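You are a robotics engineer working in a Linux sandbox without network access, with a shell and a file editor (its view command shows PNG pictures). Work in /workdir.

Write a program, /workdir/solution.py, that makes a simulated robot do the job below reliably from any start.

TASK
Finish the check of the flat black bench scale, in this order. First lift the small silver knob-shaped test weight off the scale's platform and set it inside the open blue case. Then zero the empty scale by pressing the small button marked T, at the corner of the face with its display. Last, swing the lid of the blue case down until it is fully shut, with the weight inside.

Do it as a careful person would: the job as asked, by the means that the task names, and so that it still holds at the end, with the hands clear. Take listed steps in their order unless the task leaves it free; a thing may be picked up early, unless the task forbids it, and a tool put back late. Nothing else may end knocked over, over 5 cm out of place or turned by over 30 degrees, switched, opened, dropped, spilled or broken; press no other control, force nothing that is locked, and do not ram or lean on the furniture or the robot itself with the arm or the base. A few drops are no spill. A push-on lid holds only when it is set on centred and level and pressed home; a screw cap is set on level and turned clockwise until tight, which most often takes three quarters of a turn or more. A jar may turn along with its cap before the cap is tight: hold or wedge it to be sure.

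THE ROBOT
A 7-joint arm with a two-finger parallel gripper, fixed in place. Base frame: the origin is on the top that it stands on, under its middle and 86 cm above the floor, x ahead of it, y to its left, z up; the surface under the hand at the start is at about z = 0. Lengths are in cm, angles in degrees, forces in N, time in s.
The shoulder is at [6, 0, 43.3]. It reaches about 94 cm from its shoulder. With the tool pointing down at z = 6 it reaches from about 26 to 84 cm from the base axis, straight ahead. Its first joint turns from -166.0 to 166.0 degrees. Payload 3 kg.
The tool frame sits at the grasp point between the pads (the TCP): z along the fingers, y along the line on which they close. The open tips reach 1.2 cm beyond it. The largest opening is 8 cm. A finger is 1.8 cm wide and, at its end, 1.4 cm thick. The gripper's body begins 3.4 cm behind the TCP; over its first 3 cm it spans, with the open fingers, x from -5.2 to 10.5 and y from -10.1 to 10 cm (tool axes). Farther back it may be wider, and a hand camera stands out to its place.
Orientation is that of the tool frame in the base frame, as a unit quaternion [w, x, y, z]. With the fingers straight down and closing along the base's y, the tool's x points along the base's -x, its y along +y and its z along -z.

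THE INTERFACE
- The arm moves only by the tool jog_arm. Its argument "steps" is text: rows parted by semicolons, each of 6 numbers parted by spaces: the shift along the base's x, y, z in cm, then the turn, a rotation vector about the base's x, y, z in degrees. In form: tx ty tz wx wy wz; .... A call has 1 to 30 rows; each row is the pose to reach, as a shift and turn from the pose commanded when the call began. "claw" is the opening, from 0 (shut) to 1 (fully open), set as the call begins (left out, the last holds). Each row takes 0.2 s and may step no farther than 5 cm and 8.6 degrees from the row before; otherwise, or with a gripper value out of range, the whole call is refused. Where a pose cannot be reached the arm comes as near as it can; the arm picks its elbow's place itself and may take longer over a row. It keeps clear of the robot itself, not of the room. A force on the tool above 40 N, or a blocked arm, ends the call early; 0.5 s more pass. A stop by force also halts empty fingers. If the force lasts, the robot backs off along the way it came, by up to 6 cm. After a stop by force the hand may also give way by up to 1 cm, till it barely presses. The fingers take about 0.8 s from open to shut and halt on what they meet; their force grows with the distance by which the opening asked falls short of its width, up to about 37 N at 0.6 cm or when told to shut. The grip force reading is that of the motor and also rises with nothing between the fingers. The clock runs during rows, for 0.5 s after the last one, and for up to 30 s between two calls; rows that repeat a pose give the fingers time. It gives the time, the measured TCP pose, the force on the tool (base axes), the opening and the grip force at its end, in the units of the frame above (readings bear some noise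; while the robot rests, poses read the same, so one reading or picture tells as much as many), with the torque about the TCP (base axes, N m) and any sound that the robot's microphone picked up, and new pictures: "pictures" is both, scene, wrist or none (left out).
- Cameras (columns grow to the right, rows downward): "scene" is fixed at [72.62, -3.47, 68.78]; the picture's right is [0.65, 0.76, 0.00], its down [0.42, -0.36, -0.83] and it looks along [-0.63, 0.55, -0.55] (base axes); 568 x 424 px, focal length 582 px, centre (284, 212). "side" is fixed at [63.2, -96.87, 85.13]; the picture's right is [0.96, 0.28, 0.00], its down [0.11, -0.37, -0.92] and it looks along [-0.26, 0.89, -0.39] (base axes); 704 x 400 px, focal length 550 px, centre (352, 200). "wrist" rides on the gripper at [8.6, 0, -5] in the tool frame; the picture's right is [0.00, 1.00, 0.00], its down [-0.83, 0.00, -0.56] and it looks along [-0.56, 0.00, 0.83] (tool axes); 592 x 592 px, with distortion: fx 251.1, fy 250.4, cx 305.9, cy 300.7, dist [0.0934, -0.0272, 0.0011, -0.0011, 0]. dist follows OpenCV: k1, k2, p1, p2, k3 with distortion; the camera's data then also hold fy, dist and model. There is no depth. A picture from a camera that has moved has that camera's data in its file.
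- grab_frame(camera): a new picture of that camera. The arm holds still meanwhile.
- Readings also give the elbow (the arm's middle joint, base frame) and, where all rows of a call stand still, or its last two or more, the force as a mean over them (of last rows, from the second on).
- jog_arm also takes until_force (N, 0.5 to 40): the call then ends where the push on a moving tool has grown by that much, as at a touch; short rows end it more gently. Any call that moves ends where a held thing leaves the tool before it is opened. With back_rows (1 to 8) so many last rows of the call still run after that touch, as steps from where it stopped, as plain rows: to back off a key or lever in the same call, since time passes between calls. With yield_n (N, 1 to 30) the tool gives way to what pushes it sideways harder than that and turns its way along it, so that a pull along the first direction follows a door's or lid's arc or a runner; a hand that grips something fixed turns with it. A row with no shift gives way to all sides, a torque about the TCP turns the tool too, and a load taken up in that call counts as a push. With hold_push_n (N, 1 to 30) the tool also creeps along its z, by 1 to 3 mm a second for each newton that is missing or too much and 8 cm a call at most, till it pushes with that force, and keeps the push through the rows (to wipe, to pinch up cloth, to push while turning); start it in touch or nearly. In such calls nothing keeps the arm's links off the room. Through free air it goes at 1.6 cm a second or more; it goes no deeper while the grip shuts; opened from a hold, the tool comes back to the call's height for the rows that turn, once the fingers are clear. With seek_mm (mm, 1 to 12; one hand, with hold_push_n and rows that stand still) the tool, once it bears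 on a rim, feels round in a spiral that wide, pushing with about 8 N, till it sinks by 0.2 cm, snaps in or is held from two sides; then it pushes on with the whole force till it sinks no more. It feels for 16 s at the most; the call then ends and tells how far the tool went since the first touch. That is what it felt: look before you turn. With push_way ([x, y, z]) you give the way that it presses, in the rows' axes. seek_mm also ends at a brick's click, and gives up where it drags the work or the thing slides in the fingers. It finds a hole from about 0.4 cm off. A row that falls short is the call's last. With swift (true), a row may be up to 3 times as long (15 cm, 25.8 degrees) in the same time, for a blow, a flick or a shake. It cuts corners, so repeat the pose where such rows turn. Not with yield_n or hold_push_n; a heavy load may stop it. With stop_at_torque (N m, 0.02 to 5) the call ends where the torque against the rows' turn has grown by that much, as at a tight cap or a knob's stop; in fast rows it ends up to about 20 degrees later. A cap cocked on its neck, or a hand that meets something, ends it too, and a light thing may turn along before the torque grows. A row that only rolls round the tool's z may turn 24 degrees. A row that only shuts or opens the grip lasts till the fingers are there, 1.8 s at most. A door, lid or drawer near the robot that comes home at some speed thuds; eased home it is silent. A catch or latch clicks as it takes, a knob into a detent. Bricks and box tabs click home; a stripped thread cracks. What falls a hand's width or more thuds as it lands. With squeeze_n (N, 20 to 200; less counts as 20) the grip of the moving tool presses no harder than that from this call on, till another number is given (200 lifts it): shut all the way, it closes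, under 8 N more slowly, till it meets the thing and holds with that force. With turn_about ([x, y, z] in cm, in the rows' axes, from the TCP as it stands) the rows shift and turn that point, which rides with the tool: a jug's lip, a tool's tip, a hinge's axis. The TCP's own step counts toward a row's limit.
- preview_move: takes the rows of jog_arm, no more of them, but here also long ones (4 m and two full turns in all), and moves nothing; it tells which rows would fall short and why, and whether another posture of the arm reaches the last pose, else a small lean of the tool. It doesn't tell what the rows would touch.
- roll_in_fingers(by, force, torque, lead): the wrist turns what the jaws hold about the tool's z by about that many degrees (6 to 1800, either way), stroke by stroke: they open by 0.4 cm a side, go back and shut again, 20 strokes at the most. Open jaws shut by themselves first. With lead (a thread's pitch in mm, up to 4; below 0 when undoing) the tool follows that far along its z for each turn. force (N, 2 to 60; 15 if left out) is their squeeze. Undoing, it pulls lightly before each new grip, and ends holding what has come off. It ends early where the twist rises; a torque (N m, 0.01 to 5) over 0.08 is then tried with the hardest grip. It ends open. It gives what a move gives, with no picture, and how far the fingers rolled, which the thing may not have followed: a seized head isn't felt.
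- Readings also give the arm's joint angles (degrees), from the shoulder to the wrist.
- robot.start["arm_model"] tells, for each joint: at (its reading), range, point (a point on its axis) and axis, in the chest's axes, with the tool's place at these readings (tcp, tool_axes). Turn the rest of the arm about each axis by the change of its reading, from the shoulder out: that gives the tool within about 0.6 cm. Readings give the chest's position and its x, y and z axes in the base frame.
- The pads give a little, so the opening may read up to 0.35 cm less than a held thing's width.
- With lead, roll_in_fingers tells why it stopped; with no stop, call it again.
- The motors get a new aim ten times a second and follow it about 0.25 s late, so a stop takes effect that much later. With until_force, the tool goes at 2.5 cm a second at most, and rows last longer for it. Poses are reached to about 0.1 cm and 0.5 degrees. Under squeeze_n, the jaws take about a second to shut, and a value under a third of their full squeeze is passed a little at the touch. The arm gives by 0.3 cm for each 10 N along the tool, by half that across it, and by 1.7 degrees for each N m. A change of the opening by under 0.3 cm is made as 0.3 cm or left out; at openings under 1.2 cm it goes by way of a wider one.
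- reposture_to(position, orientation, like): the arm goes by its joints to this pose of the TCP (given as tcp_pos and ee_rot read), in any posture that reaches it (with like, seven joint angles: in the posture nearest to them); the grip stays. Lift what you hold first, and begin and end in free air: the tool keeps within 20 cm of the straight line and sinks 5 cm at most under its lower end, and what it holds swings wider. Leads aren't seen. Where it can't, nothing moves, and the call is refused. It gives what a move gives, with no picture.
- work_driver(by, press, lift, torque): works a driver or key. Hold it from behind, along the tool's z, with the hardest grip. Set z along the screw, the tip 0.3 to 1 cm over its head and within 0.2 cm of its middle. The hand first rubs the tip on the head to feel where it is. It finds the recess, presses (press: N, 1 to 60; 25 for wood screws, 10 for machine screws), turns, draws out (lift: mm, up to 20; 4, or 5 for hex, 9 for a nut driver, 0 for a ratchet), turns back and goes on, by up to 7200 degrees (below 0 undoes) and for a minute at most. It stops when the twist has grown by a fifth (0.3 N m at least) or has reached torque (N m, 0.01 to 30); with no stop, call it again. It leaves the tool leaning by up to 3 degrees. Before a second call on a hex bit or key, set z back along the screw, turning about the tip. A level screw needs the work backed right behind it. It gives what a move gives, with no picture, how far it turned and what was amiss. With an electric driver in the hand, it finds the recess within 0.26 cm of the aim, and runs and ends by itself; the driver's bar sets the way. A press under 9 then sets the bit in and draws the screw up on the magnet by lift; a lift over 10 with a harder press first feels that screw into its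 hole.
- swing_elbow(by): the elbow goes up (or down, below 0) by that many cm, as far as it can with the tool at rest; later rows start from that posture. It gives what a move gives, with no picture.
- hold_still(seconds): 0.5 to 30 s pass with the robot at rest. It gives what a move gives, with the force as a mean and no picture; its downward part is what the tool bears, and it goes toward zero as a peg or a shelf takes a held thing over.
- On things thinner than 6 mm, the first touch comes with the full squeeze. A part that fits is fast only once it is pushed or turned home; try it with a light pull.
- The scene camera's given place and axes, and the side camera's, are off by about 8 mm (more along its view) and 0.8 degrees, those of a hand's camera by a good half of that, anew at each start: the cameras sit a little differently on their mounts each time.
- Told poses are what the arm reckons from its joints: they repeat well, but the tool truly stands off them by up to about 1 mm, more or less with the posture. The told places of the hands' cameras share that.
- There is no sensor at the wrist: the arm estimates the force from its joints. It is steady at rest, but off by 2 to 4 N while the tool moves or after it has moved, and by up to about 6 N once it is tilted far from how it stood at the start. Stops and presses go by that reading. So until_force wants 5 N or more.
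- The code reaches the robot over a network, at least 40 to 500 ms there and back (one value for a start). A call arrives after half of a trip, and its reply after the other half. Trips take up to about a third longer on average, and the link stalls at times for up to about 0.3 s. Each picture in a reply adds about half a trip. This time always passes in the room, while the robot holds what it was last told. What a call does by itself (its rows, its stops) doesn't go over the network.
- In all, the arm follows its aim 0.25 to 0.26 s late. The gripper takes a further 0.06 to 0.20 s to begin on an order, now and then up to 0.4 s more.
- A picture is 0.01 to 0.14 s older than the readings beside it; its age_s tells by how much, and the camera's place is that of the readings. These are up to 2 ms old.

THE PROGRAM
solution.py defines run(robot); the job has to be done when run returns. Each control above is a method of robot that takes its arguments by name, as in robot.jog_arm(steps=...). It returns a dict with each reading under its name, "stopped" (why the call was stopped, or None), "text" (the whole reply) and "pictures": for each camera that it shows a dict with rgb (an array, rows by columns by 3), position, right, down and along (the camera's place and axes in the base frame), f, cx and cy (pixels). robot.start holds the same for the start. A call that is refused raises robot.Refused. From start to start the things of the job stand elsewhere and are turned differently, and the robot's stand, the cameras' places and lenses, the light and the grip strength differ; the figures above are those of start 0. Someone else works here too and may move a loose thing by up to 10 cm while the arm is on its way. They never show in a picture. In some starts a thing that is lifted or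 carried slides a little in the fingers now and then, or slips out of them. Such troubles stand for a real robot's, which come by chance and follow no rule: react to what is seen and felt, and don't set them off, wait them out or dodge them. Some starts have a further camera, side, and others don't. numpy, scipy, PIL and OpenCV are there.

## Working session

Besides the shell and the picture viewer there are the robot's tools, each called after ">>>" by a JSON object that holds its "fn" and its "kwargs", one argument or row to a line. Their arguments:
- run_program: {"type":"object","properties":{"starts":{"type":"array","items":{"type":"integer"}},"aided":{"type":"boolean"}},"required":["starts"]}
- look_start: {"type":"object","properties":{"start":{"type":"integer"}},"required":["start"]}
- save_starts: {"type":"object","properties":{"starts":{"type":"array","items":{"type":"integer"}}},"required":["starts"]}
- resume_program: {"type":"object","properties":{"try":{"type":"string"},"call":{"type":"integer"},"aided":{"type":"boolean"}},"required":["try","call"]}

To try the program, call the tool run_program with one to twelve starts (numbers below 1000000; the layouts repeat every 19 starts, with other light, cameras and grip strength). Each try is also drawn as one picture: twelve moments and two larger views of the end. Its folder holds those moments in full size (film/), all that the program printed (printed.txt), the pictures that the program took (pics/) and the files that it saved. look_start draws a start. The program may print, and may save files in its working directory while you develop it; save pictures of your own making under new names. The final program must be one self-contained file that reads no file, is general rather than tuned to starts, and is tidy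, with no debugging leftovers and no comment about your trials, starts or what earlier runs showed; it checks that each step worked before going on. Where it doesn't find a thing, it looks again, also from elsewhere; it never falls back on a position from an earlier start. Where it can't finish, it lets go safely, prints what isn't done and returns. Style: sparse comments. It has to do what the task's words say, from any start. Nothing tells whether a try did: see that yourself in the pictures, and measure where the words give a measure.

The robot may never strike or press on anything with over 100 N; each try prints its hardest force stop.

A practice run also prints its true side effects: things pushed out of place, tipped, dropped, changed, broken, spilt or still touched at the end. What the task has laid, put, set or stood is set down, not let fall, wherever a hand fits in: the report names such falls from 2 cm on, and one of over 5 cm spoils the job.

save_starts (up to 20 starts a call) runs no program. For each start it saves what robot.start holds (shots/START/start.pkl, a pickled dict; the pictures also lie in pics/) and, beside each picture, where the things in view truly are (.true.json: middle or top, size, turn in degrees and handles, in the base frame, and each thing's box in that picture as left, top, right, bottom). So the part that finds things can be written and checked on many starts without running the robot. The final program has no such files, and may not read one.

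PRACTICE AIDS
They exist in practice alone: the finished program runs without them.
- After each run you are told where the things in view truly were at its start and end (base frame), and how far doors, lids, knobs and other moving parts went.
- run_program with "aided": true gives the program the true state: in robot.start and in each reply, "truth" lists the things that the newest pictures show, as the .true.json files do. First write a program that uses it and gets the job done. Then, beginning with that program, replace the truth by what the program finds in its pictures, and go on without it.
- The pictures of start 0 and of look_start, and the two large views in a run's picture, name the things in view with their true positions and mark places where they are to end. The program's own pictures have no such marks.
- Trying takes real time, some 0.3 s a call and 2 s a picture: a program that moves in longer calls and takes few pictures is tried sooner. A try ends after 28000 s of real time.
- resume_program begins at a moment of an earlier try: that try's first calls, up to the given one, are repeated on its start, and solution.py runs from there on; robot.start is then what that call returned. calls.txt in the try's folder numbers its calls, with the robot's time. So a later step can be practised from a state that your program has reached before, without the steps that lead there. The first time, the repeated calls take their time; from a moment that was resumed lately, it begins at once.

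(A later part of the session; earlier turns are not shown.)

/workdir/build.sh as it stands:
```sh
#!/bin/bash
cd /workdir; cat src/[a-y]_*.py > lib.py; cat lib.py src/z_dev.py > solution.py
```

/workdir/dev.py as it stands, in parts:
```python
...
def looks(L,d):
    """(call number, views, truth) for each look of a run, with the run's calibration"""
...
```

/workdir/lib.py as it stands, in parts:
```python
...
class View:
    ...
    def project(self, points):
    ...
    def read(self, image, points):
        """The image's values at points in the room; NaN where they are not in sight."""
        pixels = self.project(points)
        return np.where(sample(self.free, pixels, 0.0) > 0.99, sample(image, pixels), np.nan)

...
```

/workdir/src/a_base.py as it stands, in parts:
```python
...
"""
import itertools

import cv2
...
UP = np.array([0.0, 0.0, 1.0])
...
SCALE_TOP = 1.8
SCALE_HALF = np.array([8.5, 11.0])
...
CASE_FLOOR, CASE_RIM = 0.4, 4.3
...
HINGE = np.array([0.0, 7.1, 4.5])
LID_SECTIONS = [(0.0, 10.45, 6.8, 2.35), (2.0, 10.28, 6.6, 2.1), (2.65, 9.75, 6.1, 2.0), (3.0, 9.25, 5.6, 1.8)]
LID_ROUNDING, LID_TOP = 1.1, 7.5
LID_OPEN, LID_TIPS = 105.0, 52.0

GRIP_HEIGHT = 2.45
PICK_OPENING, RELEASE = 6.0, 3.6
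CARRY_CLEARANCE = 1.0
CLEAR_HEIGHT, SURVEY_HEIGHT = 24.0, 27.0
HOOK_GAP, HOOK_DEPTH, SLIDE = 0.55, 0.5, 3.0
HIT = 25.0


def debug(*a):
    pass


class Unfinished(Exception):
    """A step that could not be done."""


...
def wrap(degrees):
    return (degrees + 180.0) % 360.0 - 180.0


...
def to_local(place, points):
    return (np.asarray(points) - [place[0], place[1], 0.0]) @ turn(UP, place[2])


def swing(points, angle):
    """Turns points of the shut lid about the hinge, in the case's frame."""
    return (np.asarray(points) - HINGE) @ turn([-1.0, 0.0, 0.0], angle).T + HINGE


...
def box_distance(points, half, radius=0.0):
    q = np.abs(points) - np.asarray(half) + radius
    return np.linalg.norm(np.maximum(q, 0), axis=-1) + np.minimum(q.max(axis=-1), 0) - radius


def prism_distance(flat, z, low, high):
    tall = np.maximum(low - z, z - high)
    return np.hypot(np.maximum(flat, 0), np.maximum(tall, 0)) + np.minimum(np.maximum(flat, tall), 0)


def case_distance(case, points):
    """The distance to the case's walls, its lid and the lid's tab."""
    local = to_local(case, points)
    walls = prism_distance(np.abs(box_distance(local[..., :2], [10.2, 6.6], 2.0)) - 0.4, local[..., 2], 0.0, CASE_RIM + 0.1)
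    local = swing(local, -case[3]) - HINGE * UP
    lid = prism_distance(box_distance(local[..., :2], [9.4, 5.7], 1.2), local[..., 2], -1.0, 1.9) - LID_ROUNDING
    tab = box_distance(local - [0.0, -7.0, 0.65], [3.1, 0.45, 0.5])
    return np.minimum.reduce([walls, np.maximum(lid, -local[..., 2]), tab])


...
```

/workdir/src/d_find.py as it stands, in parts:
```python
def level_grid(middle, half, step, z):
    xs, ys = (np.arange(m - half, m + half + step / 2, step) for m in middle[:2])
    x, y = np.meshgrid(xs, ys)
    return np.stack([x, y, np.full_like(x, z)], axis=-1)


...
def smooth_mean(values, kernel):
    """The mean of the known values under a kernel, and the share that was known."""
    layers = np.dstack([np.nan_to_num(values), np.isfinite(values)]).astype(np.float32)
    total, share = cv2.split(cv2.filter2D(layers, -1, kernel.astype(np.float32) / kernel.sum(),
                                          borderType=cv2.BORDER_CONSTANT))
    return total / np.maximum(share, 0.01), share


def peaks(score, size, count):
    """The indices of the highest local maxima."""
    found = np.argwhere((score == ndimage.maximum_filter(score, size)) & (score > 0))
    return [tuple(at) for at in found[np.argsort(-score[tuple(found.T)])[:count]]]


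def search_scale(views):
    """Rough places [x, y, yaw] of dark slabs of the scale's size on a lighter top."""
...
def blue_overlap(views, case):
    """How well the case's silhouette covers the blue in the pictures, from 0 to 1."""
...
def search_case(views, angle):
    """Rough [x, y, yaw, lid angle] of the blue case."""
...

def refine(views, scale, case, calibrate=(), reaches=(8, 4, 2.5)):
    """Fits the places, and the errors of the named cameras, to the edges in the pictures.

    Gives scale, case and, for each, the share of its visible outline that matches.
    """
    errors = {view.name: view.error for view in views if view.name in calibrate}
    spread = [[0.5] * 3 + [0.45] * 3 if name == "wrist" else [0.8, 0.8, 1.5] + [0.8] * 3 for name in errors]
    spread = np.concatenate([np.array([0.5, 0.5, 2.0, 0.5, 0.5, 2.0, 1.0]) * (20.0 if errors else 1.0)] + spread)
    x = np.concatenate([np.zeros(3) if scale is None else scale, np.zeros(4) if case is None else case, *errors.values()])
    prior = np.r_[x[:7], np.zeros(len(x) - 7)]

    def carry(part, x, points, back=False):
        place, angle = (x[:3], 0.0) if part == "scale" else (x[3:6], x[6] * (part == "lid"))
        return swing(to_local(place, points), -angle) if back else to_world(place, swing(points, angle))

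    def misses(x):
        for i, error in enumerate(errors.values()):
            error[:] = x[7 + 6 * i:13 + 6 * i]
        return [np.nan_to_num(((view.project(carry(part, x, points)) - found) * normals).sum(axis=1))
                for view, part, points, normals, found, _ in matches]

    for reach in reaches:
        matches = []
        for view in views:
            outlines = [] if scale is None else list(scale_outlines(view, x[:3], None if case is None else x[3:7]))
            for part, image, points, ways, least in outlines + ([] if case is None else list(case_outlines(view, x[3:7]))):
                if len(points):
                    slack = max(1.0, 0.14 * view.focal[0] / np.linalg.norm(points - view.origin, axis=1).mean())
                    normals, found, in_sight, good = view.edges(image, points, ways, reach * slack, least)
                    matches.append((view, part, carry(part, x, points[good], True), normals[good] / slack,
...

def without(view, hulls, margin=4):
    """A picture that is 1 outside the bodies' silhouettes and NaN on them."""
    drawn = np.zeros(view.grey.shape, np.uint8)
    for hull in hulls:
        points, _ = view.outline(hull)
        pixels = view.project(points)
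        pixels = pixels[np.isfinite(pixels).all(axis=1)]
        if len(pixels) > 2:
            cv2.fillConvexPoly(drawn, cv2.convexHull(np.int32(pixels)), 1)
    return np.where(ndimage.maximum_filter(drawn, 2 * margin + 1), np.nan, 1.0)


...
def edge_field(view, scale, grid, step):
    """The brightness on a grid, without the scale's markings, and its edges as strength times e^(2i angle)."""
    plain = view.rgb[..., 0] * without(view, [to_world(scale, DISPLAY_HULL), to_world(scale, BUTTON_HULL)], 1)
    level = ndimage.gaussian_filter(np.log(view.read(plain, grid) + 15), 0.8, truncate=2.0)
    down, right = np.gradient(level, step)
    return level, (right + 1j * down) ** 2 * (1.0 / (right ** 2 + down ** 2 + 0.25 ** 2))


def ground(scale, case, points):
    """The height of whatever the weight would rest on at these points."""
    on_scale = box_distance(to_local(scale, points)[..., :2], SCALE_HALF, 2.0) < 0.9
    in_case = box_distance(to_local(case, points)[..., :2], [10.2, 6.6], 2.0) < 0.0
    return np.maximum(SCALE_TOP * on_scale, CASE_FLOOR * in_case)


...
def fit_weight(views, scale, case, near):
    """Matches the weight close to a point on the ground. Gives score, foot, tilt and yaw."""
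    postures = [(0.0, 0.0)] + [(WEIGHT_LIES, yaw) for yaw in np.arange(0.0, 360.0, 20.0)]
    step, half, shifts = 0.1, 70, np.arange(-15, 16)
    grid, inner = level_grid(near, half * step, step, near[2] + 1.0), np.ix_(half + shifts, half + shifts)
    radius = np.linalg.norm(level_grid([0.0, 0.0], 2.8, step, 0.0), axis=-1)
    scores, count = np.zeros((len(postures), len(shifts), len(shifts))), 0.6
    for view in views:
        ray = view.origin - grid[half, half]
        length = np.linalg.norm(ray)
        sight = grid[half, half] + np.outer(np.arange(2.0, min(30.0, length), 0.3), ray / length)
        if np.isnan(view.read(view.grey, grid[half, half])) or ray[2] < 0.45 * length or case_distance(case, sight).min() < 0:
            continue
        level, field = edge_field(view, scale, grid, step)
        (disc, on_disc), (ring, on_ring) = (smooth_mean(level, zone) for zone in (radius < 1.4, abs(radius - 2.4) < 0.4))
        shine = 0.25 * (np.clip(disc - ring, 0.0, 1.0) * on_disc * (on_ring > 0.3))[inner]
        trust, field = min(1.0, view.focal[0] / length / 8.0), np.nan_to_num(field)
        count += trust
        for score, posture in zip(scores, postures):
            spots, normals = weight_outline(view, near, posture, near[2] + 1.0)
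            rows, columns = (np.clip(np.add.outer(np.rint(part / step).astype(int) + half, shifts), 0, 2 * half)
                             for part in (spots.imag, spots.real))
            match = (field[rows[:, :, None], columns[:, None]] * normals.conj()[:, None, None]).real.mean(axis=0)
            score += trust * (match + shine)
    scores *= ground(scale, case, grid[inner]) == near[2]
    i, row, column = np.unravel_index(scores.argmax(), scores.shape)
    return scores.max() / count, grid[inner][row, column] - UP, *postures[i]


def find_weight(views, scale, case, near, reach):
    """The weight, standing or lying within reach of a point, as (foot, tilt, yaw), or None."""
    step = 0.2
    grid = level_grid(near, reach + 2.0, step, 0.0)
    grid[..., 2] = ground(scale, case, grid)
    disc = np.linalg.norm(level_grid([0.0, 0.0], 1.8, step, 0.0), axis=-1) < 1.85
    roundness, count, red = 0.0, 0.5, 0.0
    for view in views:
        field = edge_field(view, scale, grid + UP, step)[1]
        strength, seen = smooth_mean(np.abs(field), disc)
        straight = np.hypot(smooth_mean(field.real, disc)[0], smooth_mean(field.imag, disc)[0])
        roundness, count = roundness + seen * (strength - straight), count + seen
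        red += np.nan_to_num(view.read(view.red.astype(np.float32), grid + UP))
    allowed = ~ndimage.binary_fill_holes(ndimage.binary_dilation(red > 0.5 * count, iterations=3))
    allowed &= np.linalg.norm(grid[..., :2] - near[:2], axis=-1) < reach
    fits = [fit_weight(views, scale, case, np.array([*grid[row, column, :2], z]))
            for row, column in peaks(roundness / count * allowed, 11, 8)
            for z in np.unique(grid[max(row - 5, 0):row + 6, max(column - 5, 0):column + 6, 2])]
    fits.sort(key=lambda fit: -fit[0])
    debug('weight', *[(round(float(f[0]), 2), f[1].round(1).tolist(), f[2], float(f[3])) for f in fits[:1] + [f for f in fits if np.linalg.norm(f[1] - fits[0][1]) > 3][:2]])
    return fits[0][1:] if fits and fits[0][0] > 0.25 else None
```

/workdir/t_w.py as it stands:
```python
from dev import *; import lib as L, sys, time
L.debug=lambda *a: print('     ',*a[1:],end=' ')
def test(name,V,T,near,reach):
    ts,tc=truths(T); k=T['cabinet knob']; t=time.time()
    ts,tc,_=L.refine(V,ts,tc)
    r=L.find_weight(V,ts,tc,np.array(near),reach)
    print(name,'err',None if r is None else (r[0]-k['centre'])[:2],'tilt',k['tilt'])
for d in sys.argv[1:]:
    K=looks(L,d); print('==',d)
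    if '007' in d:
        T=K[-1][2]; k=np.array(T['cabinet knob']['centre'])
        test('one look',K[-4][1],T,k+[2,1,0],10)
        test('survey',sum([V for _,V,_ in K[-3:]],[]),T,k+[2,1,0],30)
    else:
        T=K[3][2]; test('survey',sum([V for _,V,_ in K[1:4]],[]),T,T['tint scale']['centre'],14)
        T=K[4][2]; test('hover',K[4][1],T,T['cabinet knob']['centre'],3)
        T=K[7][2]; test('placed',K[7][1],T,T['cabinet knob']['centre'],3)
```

```bash
cd /workdir && cp -r src src_v1 && python - <<'E'
import re
def sub(path, old, new, count=1):
    s=open(path).read(); assert old in s, (path, old[:60]); open(path,'w').write(s.replace(old,new,count))
a='src/a_base.py'
sub(a,'import itertools\n','import contextlib\nimport itertools\nfrom collections import namedtuple\n')
sub(a,'LID_ROUNDING, LID_TOP = 1.1, 7.5\nLID_OPEN, LID_TIPS = 105.0, 52.0','LID_ROUNDING, LID_OPEN, LID_TIPPED = 1.1, 105.0, 52.0\nLID_FRONT = np.array([0.0, -3.5, 7.5])')
sub(a,'''GRIP_HEIGHT = 2.45
PICK_OPENING, RELEASE = 6.0, 3.6
CARRY_CLEARANCE = 1.0
''','''STEM_GRIP, HEAD_GRIP, OPENING, EMPTY = 2.45, 1.55, 5.0, 0.7
CARRY_CLEARANCE = 1.3
''')
sub(a,'0.55, 0.5, 3.0','0.55, 0.5, 2.5')
sub(a,'HIT = 25.0\n','''HIT = 25.0

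# The foot is the point on the ground under the middle of the weight's head.
Weight = namedtuple("Weight", "score foot tilt yaw")
''')
sub(a,'''class Unfinished(Exception):
    """A step that could not be done."""
''','''class Surprise(Exception):
    """The arm met something, fell short or lost its load, or a thing was not seen."""


class Unfinished(Exception):
    """A step could not be done."""
''')
sub(a,'''def case_distance(case, points):
    """The distance to the case's walls, its lid and the lid's tab."""
    local = to_local(case, points)
    walls = prism_distance(np.abs(box_distance(local[..., :2], [10.2, 6.6], 2.0)) - 0.4, local[..., 2], 0.0, CASE_RIM + 0.1)
    local = swing(local, -case[3]) - HINGE * UP
''','''def outside_scale(scale, points):
    return box_distance(to_local(scale, points)[..., :2], SCALE_HALF, 2.0)


def outside_rim(case, points):
    return box_distance(to_local(case, points)[..., :2], [10.2, 6.6], 2.0)


def case_distance(case, points):
    """The distance to the case's walls, its lid and the lid's tab."""
    walls = prism_distance(np.abs(outside_rim(case, points)) - 0.4, points[..., 2], 0.0, CASE_RIM + 0.1)
    local = swing(to_local(case, points), -case[3]) - HINGE * UP
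''')
d='src/d_find.py'
sub(d,'def refine(views, scale, case, calibrate=(), reaches=(8, 4, 2.5)):','def refine(views, scale, case, calibrate=()):')
sub(d,'''    spread = np.concatenate([np.array([0.5, 0.5, 2.0, 0.5, 0.5, 2.0, 1.0]) * (20.0 if errors else 1.0)] + spread)
''','''    spread = np.concatenate([[10.0, 10.0, 40.0] * 2 + [2.0] if errors else [0.5, 0.5, 2.0] * 2 + [0.01]] + spread)
''')
sub(d,'for reach in reaches:','for reach in (8, 8, 6, 4, 4, 2.5, 2.5):')
sub(d,'''def without(view, hulls, margin=4):''','''def follow_scale(views, scale, case):
    """The scale's place in new pictures, or None."""
    def rated(guess):
        place, _, fit = refine(views, guess, case)
        return fit["scale"], place

    options = [rated(scale)]
    if options[0][0] < 0.7:
        options += [rated(guess) for guess in search_scale(views) if abs(wrap(guess[2] - scale[2])) < 90]
    score, place = max(options, key=lambda option: option[0])
    debug('scale', place, [round(float(o[0]), 2) for o in options])
    return place if score > 0.6 else None


def follow_case(views, case, open_angle):
    """The case's place in new pictures, with its lid open or down, or None."""
    def rated(guess):
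        _, place, fit = refine(views, None, guess)
        return fit["case"] * blue_overlap(views, place), np.r_[place[:3], guess[3]]

    options = [rated(np.r_[case[:3], angle]) for angle in (open_angle, 0.0)]
    if max(score for score, _ in options) < 0.55:
        for angle in (open_angle, 0.0):
            guess = search_case(views, angle)
            if guess is not None:
                guess[2] = guess[2] if angle else case[2] + wrap(2 * (guess[2] - case[2])) / 2
                options.append(rated(guess))
    score, place = max(options, key=lambda option: option[0])
    debug('case', place, [round(float(o[0]), 2) for o in options])
    return place if score > 0.4 else None


def without(view, hulls, margin=4):''')
sub(d,'''    on_scale = box_distance(to_local(scale, points)[..., :2], SCALE_HALF, 2.0) < 0.9
    in_case = box_distance(to_local(case, points)[..., :2], [10.2, 6.6], 2.0) < 0.0
    return np.maximum(SCALE_TOP * on_scale, CASE_FLOOR * in_case)
''','''    return np.maximum(SCALE_TOP * (outside_scale(scale, points) < 0.9), CASE_FLOOR * (outside_rim(case, points) < 0.0))
''')
sub(d,'"""Matches the weight close to a point on the ground. Gives score, foot, tilt and yaw."""','"""The best match of the weight close to a point on the ground."""')
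sub(d,'''        trust, field = min''','''        colourless = 1.0 - smooth_mean(view.read((view.blue | view.red).astype(np.float32), grid), radius < 1.2)[0][inner]
        trust, field = min''')
sub(d,'score += trust * (match + shine)','score += trust * colourless * (match + shine)')
sub(d,'return scores.max() / count, grid[inner][row, column] - UP, *postures[i]','return Weight(scores.max() / count, grid[inner][row, column] - UP, *postures[i])')
s=open(d).read()
i=s.index('def find_weight')
s=s[:i]+'''def weight_spots(views, scale, case, near, reach):
    """Points on the ground, within reach of the given one, where something small and round shows."""
    step = 0.2
    grid = level_grid(near, reach + 2.0, step, 0.0)
    grid[..., 2] = ground(scale, case, grid)
    disc = np.linalg.norm(level_grid([0.0, 0.0], 1.8, step, 0.0), axis=-1) < 1.85
    roundness, count, red = 0.0, 0.5, 0.0
    for view in views:
        field = edge_field(view, scale, grid + UP, step)[1]
        strength, seen = smooth_mean(np.abs(field), disc)
        straight = np.hypot(smooth_mean(field.real, disc)[0], smooth_mean(field.imag, disc)[0])
        roundness, count = roundness + seen * (strength - straight), count + seen
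        red += np.nan_to_num(view.read(view.red.astype(np.float32), grid + UP))
    allowed = ~ndimage.binary_fill_holes(ndimage.binary_dilation(red > 0.5 * count, iterations=3))
    allowed &= np.linalg.norm(grid[..., :2] - near[:2], axis=-1) < reach
    return [np.array([*grid[row, column, :2], z]) for row, column in peaks(roundness / count * allowed, 11, 8)
            for z in np.unique(grid[max(row - 5, 0):row + 6, max(column - 5, 0):column + 6, 2])]


def find_weight(views, scale, case, near, reaches):
    """The weight, standing or lying, sought ever farther round a point; or None."""
    fits = [Weight(0.25, None, 0.0, 0.0)]
    for reach in reaches:
        fits += [fit_weight(views, scale, case, spot) for spot in weight_spots(views, scale, case, near, reach)]
        best = max(fits, key=lambda fit: fit.score)
        if best.score > 0.4:
            break
    debug('weight', *[(round(float(f[0]), 2), f[1].round(1).tolist(), f[2], float(f[3])) for g in [sorted(fits[1:], key=lambda f: -f[0])] for f in g[:1] + [f for f in g if np.linalg.norm(f[1] - g[0][1]) > 3][:2]])
    return None if best.foot is None else best
'''
open(d,'w').write(s)
E
sed -i 's/np.array(near),reach)/np.array(near),reach)/; s/(r\[0\]-k/(r.foot-k/' t_w.py; sed -i "s/,k+\[2,1,0\],10)/,k+[2,1,0],(13,))/; s/,k+\[2,1,0\],30)/,k+[2,1,0],(15,40))/; s/\['centre'\],14)/['centre'],(15,40))/; s/\['centre'\],3)/['centre'],(13,))/g" t_w.py; ./build.sh; export OMP_NUM_THREADS=1 OPENBLAS_NUM_THREADS=1
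(python t_w.py runs/005_* runs/006_start[0-6] > v/w1.txt 2>&1 & python t_w.py runs/006_start1? runs/006_start[789] runs/007_start1[5678] runs/007_start2* > v/w2.txt 2>&1; wait); cat v/w1.txt v/w2.txt
```

```text
== runs/005_start13
      (0.68, [10.2, 41.1, 1.8], 0.0, 0.0) (0.24, [18.9, 21.0, 1.8], 115.0, 160.0) (0.17, [14.5, 44.4, 1.8], 115.0, 240.0) survey err [-0.1  0. ] tilt 0
      (0.44, [10.3, 41.2, 1.8], 0.0, 0.0) (0.22, [6.4, 33.1, 1.8], 115.0, 340.0) (0.17, [6.2, 32.8, 1.8], 115.0, 0.0) hover err [0.  0.1] tilt 0
      (0.61, [24.5, 60.4, 0.4], 0.0, 0.0) (0.24, [12.9, 62.2, 0.0], 115.0, 100.0) (0.2, [37.7, 58.1, 0.0], 115.0, 100.0) placed err [0.1 0. ] tilt 0
== runs/005_start2
      (0.9, [19.7, 31.4, 1.8], 0.0, 0.0) (0.22, [12.0, 22.3, 0.0], 115.0, 140.0) (0.18, [27.0, 31.2, 1.8], 0.0, 0.0) survey err [-0.1  0. ] tilt 0
      (0.69, [19.8, 31.5, 1.8], 0.0, 0.0) (0.25, [27.4, 22.1, 0.0], 0.0, 0.0) (0.2, [12.0, 22.2, 0.0], 115.0, 160.0) hover err [-0.   0.1] tilt 0
      (0.63, [37.5, 45.8, 0.4], 0.0, 0.0) (0.21, [51.0, 49.0, 0.0], 0.0, 0.0) (0.13, [38.2, 39.3, 0.4], 115.0, 140.0) placed err [0.1 0.1] tilt 0
== runs/006_start0
      (0.62, [7.5, 45.9, 1.8], 0.0, 0.0) (0.18, [18.2, 28.2, 1.8], 115.0, 160.0) (0.18, [14.2, 51.3, 1.8], 0.0, 0.0) survey err [-0.3  0.2] tilt 0
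      (0.44, [7.8, 45.9, 1.8], 0.0, 0.0) (0.21, [4.6, 41.4, 1.8], 0.0, 0.0) (0.15, [21.0, 45.0, 1.8], 115.0, 220.0) hover err [0.  0.2] tilt 0
      (0.62, [33.3, 58.3, 0.4], 0.0, 0.0) (0.17, [38.8, 52.0, 0.4], 115.0, 240.0) (0.15, [41.8, 61.3, 0.0], 0.0, 0.0) placed err [-0.1  0.2] tilt 0
== runs/006_start1
      (0.75, [9.6, 37.4, 1.8], 0.0, 0.0) (0.23, [21.2, 25.3, 1.8], 0.0, 0.0) (0.22, [18.8, 47.4, 1.8], 115.0, 220.0) survey err [0.  0.1] tilt 0
      (0.68, [9.9, 37.6, 1.8], 0.0, 0.0) (0.2, [14.0, 44.5, 1.8], 115.0, 300.0) (0.15, [16.1, 27.6, 1.8], 115.0, 40.0) hover err [0.3 0.3] tilt 0
      (0.6, [31.3, 52.7, 0.4], 0.0, 0.0) (0.17, [23.4, 43.0, 1.8], 115.0, 240.0) (0.14, [24.8, 45.3, 0.0], 115.0, 40.0) placed err [0.4 0. ] tilt 0
== runs/006_start3
      (0.89, [22.2, 40.3, 1.8], 0.0, 0.0) (0.22, [18.4, 27.5, 1.8], 115.0, 140.0) (0.2, [26.9, 38.3, 1.8], 0.0, 0.0) survey err [-0.  0.] tilt 0
      (0.63, [22.3, 40.4, 1.8], 0.0, 0.0) (0.26, [27.4, 28.9, 0.0], 0.0, 0.0) (0.17, [23.5, 29.7, 0.0], 115.0, 180.0) hover err [0.1 0.1] tilt 0
      (0.51, [39.2, 52.2, 0.4], 0.0, 0.0) (0.11, [27.1, 47.1, 0.0], 115.0, 220.0) (0.11, [46.6, 51.8, 0.4], 115.0, 20.0) placed err [ 0.  -0.1] tilt 0
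== runs/006_start4
      (0.76, [20.4, 44.9, 1.8], 0.0, 0.0) (0.24, [18.5, 27.4, 1.8], 115.0, 140.0) (0.19, [27.9, 37.0, 1.8], 115.0, 120.0) survey err [-0.  0.] tilt 0
      (0.48, [20.5, 45.0, 1.8], 0.0, 0.0) (0.17, [27.7, 36.9, 1.8], 115.0, 100.0) (0.15, [24.8, 38.1, 1.8], 115.0, 20.0) hover err [0.1 0.1] tilt 0
      (0.45, [28.4, 62.7, 0.4], 0.0, 0.0) (0.17, [22.8, 59.9, 0.4], 115.0, 240.0) (0.16, [20.0, 53.5, 0.0], 115.0, 100.0) placed err [ 0.1 -0.1] tilt 0
== runs/006_start5
      (0.84, [23.2, 33.5, 1.8], 0.0, 0.0) (0.19, [22.1, 24.1, 1.8], 115.0, 140.0) (0.18, [30.1, 35.2, 1.8], 0.0, 0.0) survey err [-0.1  0. ] tilt 0
      (0.54, [23.3, 33.6, 1.8], 0.0, 0.0) (0.36, [31.9, 24.8, 0.0], 115.0, 340.0) (0.24, [20.9, 24.7, 1.8], 0.0, 0.0) hover err [0.  0.1] tilt 0
      (0.65, [35.9, 53.0, 0.4], 0.0, 0.0) (0.2, [24.7, 61.4, 0.0], 0.0, 0.0) (0.15, [29.5, 40.4, 0.0], 115.0, 240.0) placed err [-0.2 -0.1] tilt 0
== runs/006_start6
      (0.9, [14.4, 36.4, 1.8], 0.0, 0.0) (0.19, [14.9, 53.7, 1.8], 115.0, 120.0) (0.17, [26.8, 38.6, 1.8], 0.0, 0.0) survey err [-0.  -0.1] tilt 0
      (0.62, [14.6, 36.6, 1.8], 0.0, 0.0) (0.23, [16.5, 28.8, 1.8], 115.0, 40.0) (0.16, [23.4, 29.4, 0.0], 115.0, 160.0) hover err [0.2 0.1] tilt 0
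      (0.6, [40.7, 54.0, 0.4], 0.0, 0.0) (0.17, [51.2, 52.2, 0.0], 115.0, 140.0) (0.09, [40.2, 45.6, 0.4], 115.0, 40.0) placed err [ 0.2 -0.1] tilt 0
== runs/006_start10
      (0.83, [16.8, 44.7, 1.8], 0.0, 0.0) (0.21, [21.6, 24.4, 1.8], 115.0, 140.0) (0.18, [30.4, 35.1, 1.8], 0.0, 0.0) survey err [0.1 0.1] tilt 0
      (0.67, [16.8, 44.7, 1.8], 0.0, 0.0) (0.16, [8.9, 36.5, 1.8], 115.0, 40.0) (0.11, [28.2, 37.8, 1.8], 115.0, 20.0) hover err [0.1 0.1] tilt 0
      (0.62, [37.7, 47.4, 0.4], 0.0, 0.0) (0.22, [33.4, 36.9, 0.0], 115.0, 320.0) (0.21, [33.4, 36.9, 0.0], 115.0, 320.0) placed err [0.1 0. ] tilt 0
== runs/006_start11
      (0.79, [11.2, 39.9, 1.8], 0.0, 0.0) (0.23, [10.7, 30.1, 0.0], 115.0, 240.0) (0.21, [26.8, 38.1, 1.8], 0.0, 0.0) survey err [-0.2 -0.1] tilt 0
      (0.7, [11.3, 39.9, 1.8], 0.0, 0.0) (0.24, [5.5, 39.3, 1.8], 115.0, 100.0) (0.2, [13.1, 46.7, 1.8], 115.0, 80.0) hover err [-0.1 -0.1] tilt 0
      (0.6, [45.9, 43.0, 0.4], 0.0, 0.0) (0.27, [58.4, 43.5, 0.0], 0.0, 0.0) (0.18, [57.4, 44.5, 0.0], 0.0, 0.0) placed err [-0.2  0. ] tilt 0
== runs/006_start12
      (0.95, [20.9, 39.1, 1.8], 0.0, 0.0) (0.2, [10.3, 45.7, 1.8], 115.0, 320.0) (0.2, [26.6, 38.6, 1.8], 0.0, 0.0) survey err [-0.  0.] tilt 0
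      (0.57, [20.9, 39.0, 1.8], 0.0, 0.0) (0.34, [28.5, 28.1, 0.0], 115.0, 340.0) (0.25, [24.7, 37.3, 1.8], 115.0, 60.0) hover err [-0.  -0.1] tilt 0
      (0.65, [27.0, 61.7, 0.4], 0.0, 0.0) (0.19, [38.8, 63.2, 0.0], 115.0, 100.0) (0.08, [17.5, 53.7, 0.0], 115.0, 60.0) placed err [ 0.  -0.1] tilt 0
== runs/006_start7
      (0.55, [27.9, 20.8, 1.8], 0.0, 0.0) (0.26, [28.1, 1.5, 1.8], 115.0, 120.0) (0.17, [41.7, 21.0, 1.8], 115.0, 200.0) survey err [-0.1  0.1] tilt 0
      (0.54, [28.1, 20.9, 1.8], 0.0, 0.0) (0.23, [41.5, 19.2, 1.8], 115.0, 80.0) (0.17, [28.0, 6.4, 1.8], 115.0, 300.0) hover err [0.1 0.2] tilt 0
      (0.54, [57.7, 23.1, 0.4], 0.0, 0.0) (0.18, [68.5, 14.9, 0.0], 115.0, 160.0) (0.16, [52.1, 17.1, 0.4], 115.0, 240.0) placed err [ 0.2 -0. ] tilt 0
== runs/006_start8
      (0.78, [26.0, 35.2, 1.8], 0.0, 0.0) (0.24, [22.8, 24.7, 1.8], 115.0, 180.0) (0.2, [18.3, 47.6, 1.8], 0.0, 0.0) survey err [0.2 0.1] tilt 0
      (0.49, [26.0, 35.4, 1.8], 0.0, 0.0) (0.19, [27.7, 43.2, 0.0], 115.0, 60.0) (0.17, [22.8, 24.5, 1.8], 115.0, 120.0) hover err [0.2 0.3] tilt 0
      (0.58, [34.6, 54.9, 0.4], 0.0, 0.0) (0.23, [47.9, 55.7, 0.0], 115.0, 140.0) (0.15, [41.2, 67.8, 0.0], 115.0, 0.0) placed err [0.3 0.3] tilt 0
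== runs/006_start9
      (0.77, [8.6, 37.4, 1.8], 0.0, 0.0) (0.23, [11.1, 30.0, 0.0], 115.0, 240.0) (0.23, [5.5, 39.5, 1.8], 115.0, 140.0) survey err [0.  0.1] tilt 0
      (0.7, [8.7, 37.3, 1.8], 0.0, 0.0) (0.24, [17.6, 27.3, 1.8], 115.0, 120.0) (0.2, [8.6, 45.0, 1.8], 115.0, 300.0) hover err [0.1 0. ] tilt 0
      (0.55, [43.6, 48.3, 0.4], 0.0, 0.0) (0.18, [44.9, 41.3, 0.4], 115.0, 160.0) (0.17, [47.6, 35.2, 0.0], 0.0, 0.0) placed err [0.2 0. ] tilt 0
== runs/007_start15
      (0.31, [31.1, 43.0, 0.0], 115.0, 320.0) (0.19, [27.6, 38.3, 1.8], 115.0, 180.0) (0.17, [25.0, 41.6, 1.8], 115.0, 160.0) one look err [-0.7  0.3] tilt 115
      (0.34, [31.1, 43.0, 0.0], 115.0, 320.0) (0.24, [51.1, 51.2, 0.0], 115.0, 0.0) (0.21, [30.5, 9.0, 0.0], 115.0, 40.0) survey err [-0.7  0.3] tilt 115
== runs/007_start16
      (0.19, [42.9, 53.6, 0.4], 115.0, 180.0) (0.14, [45.1, 41.4, 0.4], 0.0, 0.0) (0.12, [42.6, 61.4, 0.0], 115.0, 180.0) one look err None tilt 115
      (0.21, [42.7, 53.4, 0.4], 115.0, 180.0) (0.18, [42.2, 61.6, 0.0], 115.0, 120.0) (0.18, [57.9, 45.9, 0.0], 115.0, 200.0) survey err None tilt 115
== runs/007_start17
      (0.43, [31.6, 34.8, 1.8], 0.0, 0.0) (0.14, [30.1, 29.6, 0.0], 115.0, 80.0) (0.13, [25.7, 26.1, 0.0], 115.0, 320.0) one look err [0.1 0. ] tilt 0
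      (0.52, [31.7, 34.7, 1.8], 0.0, 0.0) (0.14, [30.4, 29.7, 0.0], 115.0, 80.0) (0.11, [33.0, 47.6, 0.0], 115.0, 100.0) survey err [ 0.2 -0.1] tilt 0
== runs/007_start18
      (0.5, [38.6, 39.9, 0.0], 0.0, 0.0) (0.13, [41.6, 53.9, 0.0], 115.0, 240.0) (0.12, [52.2, 45.7, 0.0], 115.0, 240.0) one look err [ 0.  -0.1] tilt 0
      (0.49, [38.6, 40.0, 0.0], 0.0, 0.0) (0.19, [37.8, 57.1, 0.0], 115.0, 120.0) (0.18, [27.7, 30.3, 1.8], 115.0, 120.0) survey err [0. 0.] tilt 0
== runs/007_start21
      (0.4, [28.4, 38.3, 0.0], 0.0, 0.0) (0.24, [26.1, 26.8, 0.0], 115.0, 320.0) (0.21, [27.8, 31.2, 1.8], 115.0, 160.0) one look err [0.  0.1] tilt 0
      (0.45, [28.4, 38.2, 0.0], 0.0, 0.0) (0.2, [26.5, 26.2, 0.0], 115.0, 80.0) (0.17, [27.1, 31.1, 1.8], 0.0, 0.0) survey err [0. 0.] tilt 0
== runs/007_start23
      (0.52, [19.5, 53.5, 0.0], 0.0, 0.0) (0.19, [16.5, 49.7, 1.8], 115.0, 220.0) (0.15, [14.9, 51.3, 1.8], 115.0, 220.0) one look err [0.1 0. ] tilt 0
      (0.56, [19.4, 53.5, 0.0], 0.0, 0.0) (0.18, [14.4, 51.1, 1.8], 0.0, 0.0) (0.13, [18.3, 61.0, 0.0], 115.0, 80.0) survey err [-0.  0.] tilt 0
== runs/007_start25
      (0.49, [14.4, 52.6, 1.8], 0.0, 0.0) (0.19, [9.9, 45.2, 1.8], 115.0, 300.0) (0.19, [10.4, 45.8, 1.8], 115.0, 320.0) one look err [-0.   0.1] tilt 0
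      (0.6, [14.3, 52.7, 1.8], 0.0, 0.0) (0.18, [29.0, 50.8, 0.0], 115.0, 220.0) (0.16, [9.8, 45.3, 1.8], 115.0, 280.0) survey err [-0.1  0.2] tilt 0
== runs/007_start28
      (0.23, [38.7, 50.9, 0.4], 115.0, 200.0) (0.16, [38.3, 63.8, 0.0], 0.0, 0.0) (0.13, [42.4, 65.0, 0.0], 115.0, 160.0) one look err None tilt 117
      (0.26, [37.6, 51.1, 0.4], 115.0, 340.0) (0.17, [56.2, 47.6, 0.0], 115.0, 0.0) (0.16, [32.6, 51.8, 0.0], 115.0, 180.0) survey err [-0.5  0.4] tilt 117
```

```bash
cd /workdir && cat > t_wv.py <<'E'
from dev import *; import lib as L, sys
rows=[]
for a in sys.argv[2:]:
    d,ks=a.split(':'); K=looks(L,d); ims=[]
    for k in ks.split(','):
        n,V,T=K[int(k)]; P=np.array(T['cabinet knob']['centre'])
        for v in V[:2]:
            c=v.project(P); h=int(4.5*v.focal[0]/np.linalg.norm(P-v.origin))
            rgb=np.clip(v.rgb[:,:,::-1]*1.5,0,255).astype(np.uint8); m=rgb.copy(); m[v.blue]=(255,255,0)
            x,y=np.int32(np.nan_to_num(c))+300
            ims.append(np.vstack([cv2.resize(np.pad(i,((300,300),(300,300),(0,0)))[y-h:y+h,x-h:x+h],(200,200),interpolation=cv2.INTER_CUBIC) for i in (rgb,m)]))
    rows.append(np.hstack(ims))
w=max(r.shape[1] for r in rows)
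cv2.imwrite(sys.argv[1],np.vstack([np.pad(r,((0,0),(0,w-r.shape[1]),(0,0))) for r in rows]))
E
python t_wv.py v/wv.png runs/007_start16:-4,-3,-2,-1 runs/007_start28:-4,-3,-2,-1 runs/006_start4:7,8,9
```

```text
(no output)
```

View /workdir/v/wv.png

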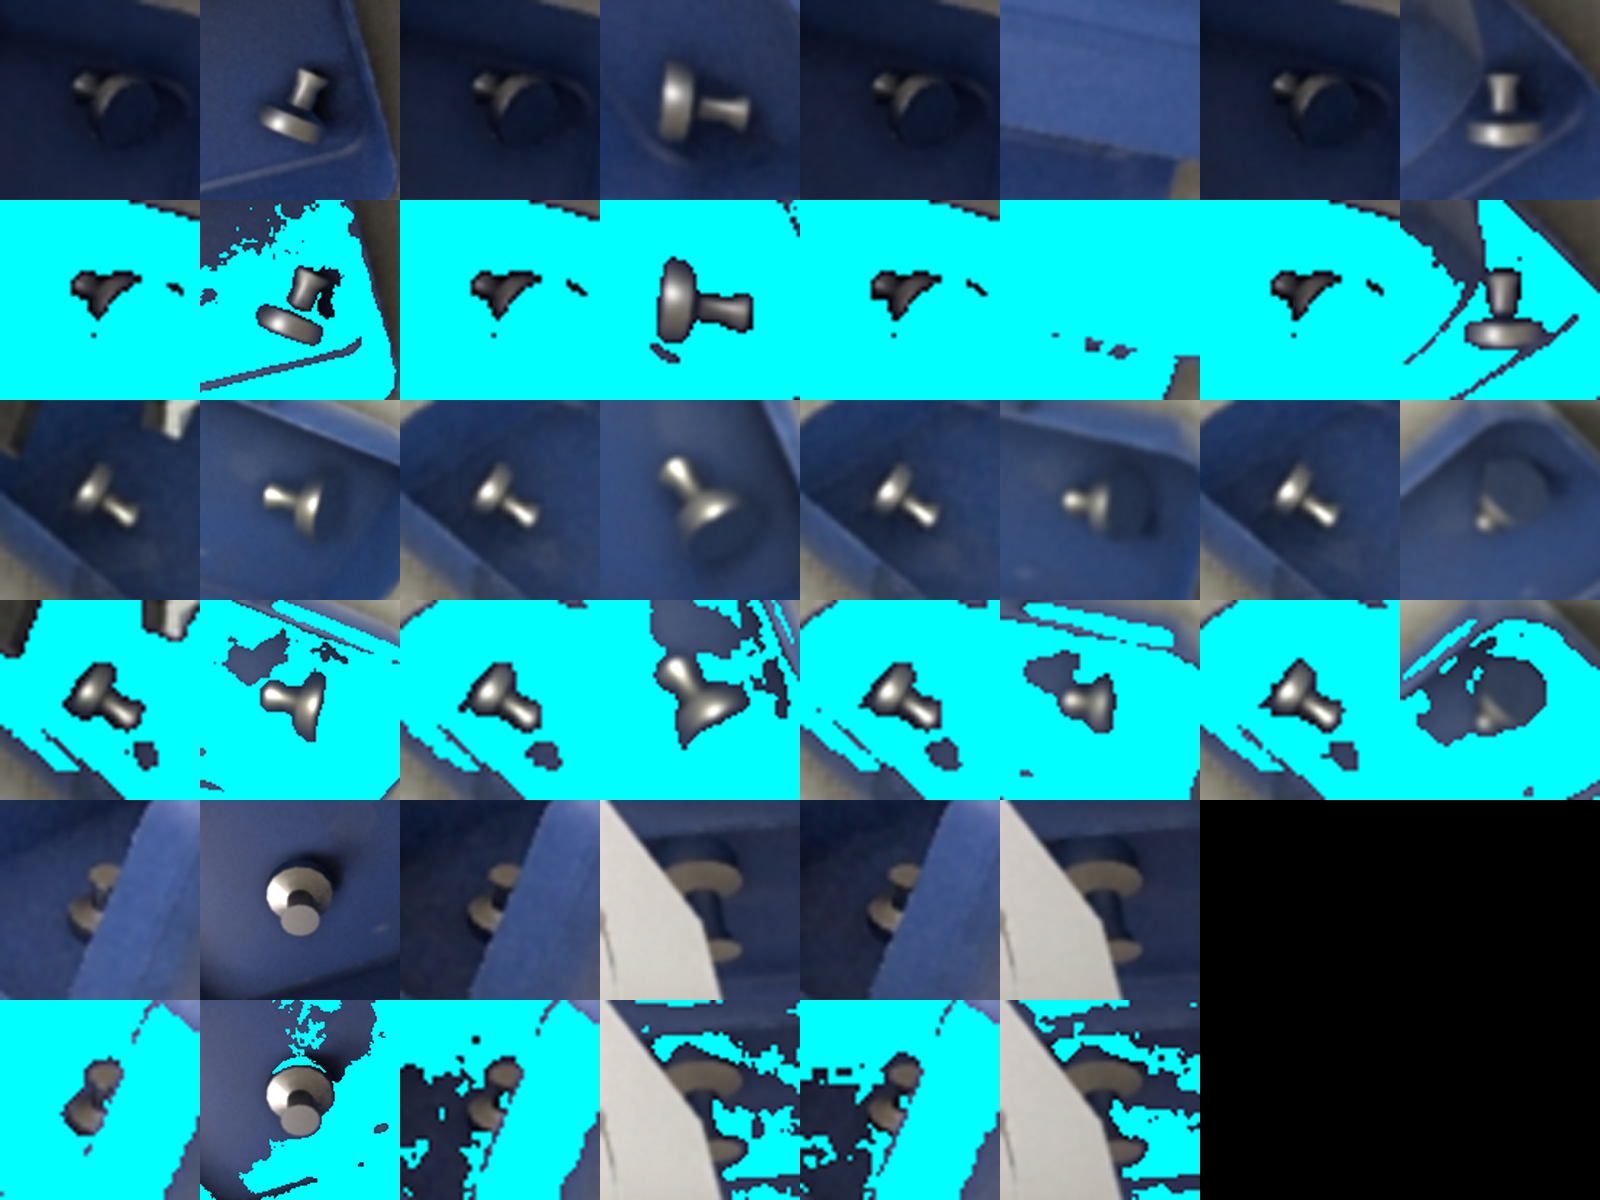

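```bash
cd /workdir && python - <<'E'
def sub(path, old, new, count=1):
    s=open(path).read(); assert old in s, (path, old[:60]); open(path,'w').write(s.replace(old,new,count))
d='src/d_find.py'
sub(d,'''        colourless = 1.0 - smooth_mean(view.read((view.blue | view.red).astype(np.float32), grid), radius < 1.2)[0][inner]
        trust, field = min(1.0, view.focal[0] / length / 8.0), np.nan_to_num(field)
''','''        trust, field = min(1.0, view.focal[0] / length / 8.0), np.nan_to_num(field)
        silver = colourless(view, grid, step)[inner]
''')
sub(d,'trust * colourless * (match','trust * silver * (match')
sub(d,'''def ground(scale''','''def colourless(view, grid, step):
    """1 on the grid, but 0 where all is blue or much red lies around."""
    radius = np.linalg.norm(level_grid([0.0, 0.0], 2.8, step, 0.0), axis=-1)
    blue, red = (smooth_mean(view.read(mask.astype(np.float32), grid), radius < size)[0]
                 for mask, size in ((view.blue, 1.2), (view.red, 2.8)))
    return np.minimum(3.0 * (1.0 - blue), 1.0) * (red < 0.3)


def ground(scale''')
sub(d,'''    roundness, count, red = 0.0, 0.5, 0.0
''','''    roundness, count = 0.0, 0.5
''')
sub(d,'''        roundness, count = roundness + seen * (strength - straight), count + seen
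        red += np.nan_to_num(view.read(view.red.astype(np.float32), grid + UP))
    allowed = ~ndimage.binary_fill_holes(ndimage.binary_dilation(red > 0.5 * count, iterations=3))
    allowed &= np.linalg.norm(grid[..., :2] - near[:2], axis=-1) < reach
''','''        roundness, count = roundness + seen * (strength - straight) * colourless(view, grid + UP, step), count + seen
    allowed = np.linalg.norm(grid[..., :2] - near[:2], axis=-1) < reach
''')
E
./build.sh; export OMP_NUM_THREADS=1 OPENBLAS_NUM_THREADS=1
(python t_w.py runs/005_* runs/006_start[0-6] > v/w1.txt 2>&1 & python t_w.py runs/006_start1? runs/006_start[789] runs/007_start1[5678] runs/007_start2* > v/w2.txt 2>&1; wait); cat v/w1.txt v/w2.txt | python -c "
import sys,re
for l in sys.stdin:
    if l.startswith('=='): print(); print(l.strip()[8:],end=' ')
    else: print('|',*re.findall(r'\((-?0\.\d+),',l)[:2],l[l.rfind(')')+1:].strip().replace(' err ','').replace(' tilt 0',''),end=' ')"
```

```text
005_start13 | 0.68 0.24 survey[-0.1  0. ] | 0.44 0.22 hover[0.  0.1] | 0.61 0.24 placed[0.1 0. ] 
005_start2 | 0.9 0.22 survey[-0.1  0. ] | 0.69 0.2 hover[-0.   0.1] | 0.63 0.21 placed[0.1 0.1] 
006_start0 | 0.62 0.18 survey[-0.3  0.2] | 0.44 0.21 hover[0.  0.2] | 0.63 0.2 placed[-0.1  0.2] 
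006_start1 | 0.75 0.23 survey[0.  0.1] | 0.68 0.2 hover[0.3 0.3] | 0.62 0.17 placed[0.4 0. ] 
006_start3 | 0.89 0.22 survey[-0.  0.] | 0.63 0.18 hover[0.1 0.1] | 0.52 0.25 placed[ 0.  -0.1] 
006_start4 | 0.76 0.24 survey[-0.  0.] | 0.48 0.17 hover[0.1 0.1] | 0.48 0.26 placed[ 0.1 -0.1] 
006_start5 | 0.84 0.19 survey[-0.1  0. ] | 0.54 0.24 hover[0.  0.1] | 0.67 0.25 placed[-0.2 -0.1] 
006_start6 | 0.9 0.19 survey[-0.  -0.1] | 0.62 0.23 hover[0.2 0.1] | 0.6 0.17 placed[ 0.2 -0.1] 
006_start10 | 0.83 0.21 survey[0.1 0.1] | 0.67 0.16 hover[0.1 0.1] | 0.62 0.22 placed[0.1 0. ] 
006_start11 | 0.79 0.23 survey[-0.2 -0.1] | 0.7 0.24 hover[-0.1 -0.1] | 0.6 0.27 placed[-0.2  0. ] 
006_start12 | 0.95 0.2 survey[-0.  0.] | 0.57 0.28 hover[-0.  -0.1] | 0.65 0.22 placed[ 0.  -0.1] 
006_start7 | 0.55 0.26 survey[-0.1  0.1] | 0.54 0.23 hover[0.1 0.2] | 0.54 0.19 placed[ 0.2 -0. ] 
006_start8 | 0.78 0.24 survey[0.2 0.1] | 0.49 0.19 hover[0.2 0.3] | 0.59 0.28 placed[0.3 0.3] 
006_start9 | 0.77 0.23 survey[0.  0.1] | 0.7 0.24 hover[0.1 0. ] | 0.56 0.18 placed[0.2 0. ] 
007_start15 | 0.31 0.19 one look[-0.7  0.3] tilt 115 | 0.34 0.24 survey[-0.7  0.3] tilt 115 
007_start16 | 0.26 0.13 one look[ 0.9 -0.1] tilt 115 | 0.3 0.24 survey[ 0.8 -0. ] tilt 115 
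007_start17 | 0.43 0.18 one look[0.1 0. ] | 0.52 0.18 survey[ 0.2 -0.1] 
007_start18 | 0.5 0.13 one look[ 0.  -0.1] | 0.49 0.2 survey[0. 0.] 
007_start21 | 0.4 0.24 one look[0.  0.1] | 0.45 0.23 survey[0. 0.] 
007_start23 | 0.52 0.19 one look[0.1 0. ] | 0.56 0.18 survey[-0.  0.] 
007_start25 | 0.49 0.19 one look[-0.   0.1] | 0.6 0.17 survey[-0.1  0.2] 
007_start28 | 0.29 0.16 one look[ 0.2 -0.8] tilt 117 | 0.31 0.23 survey[-0.7  0.1] tilt 117 
```

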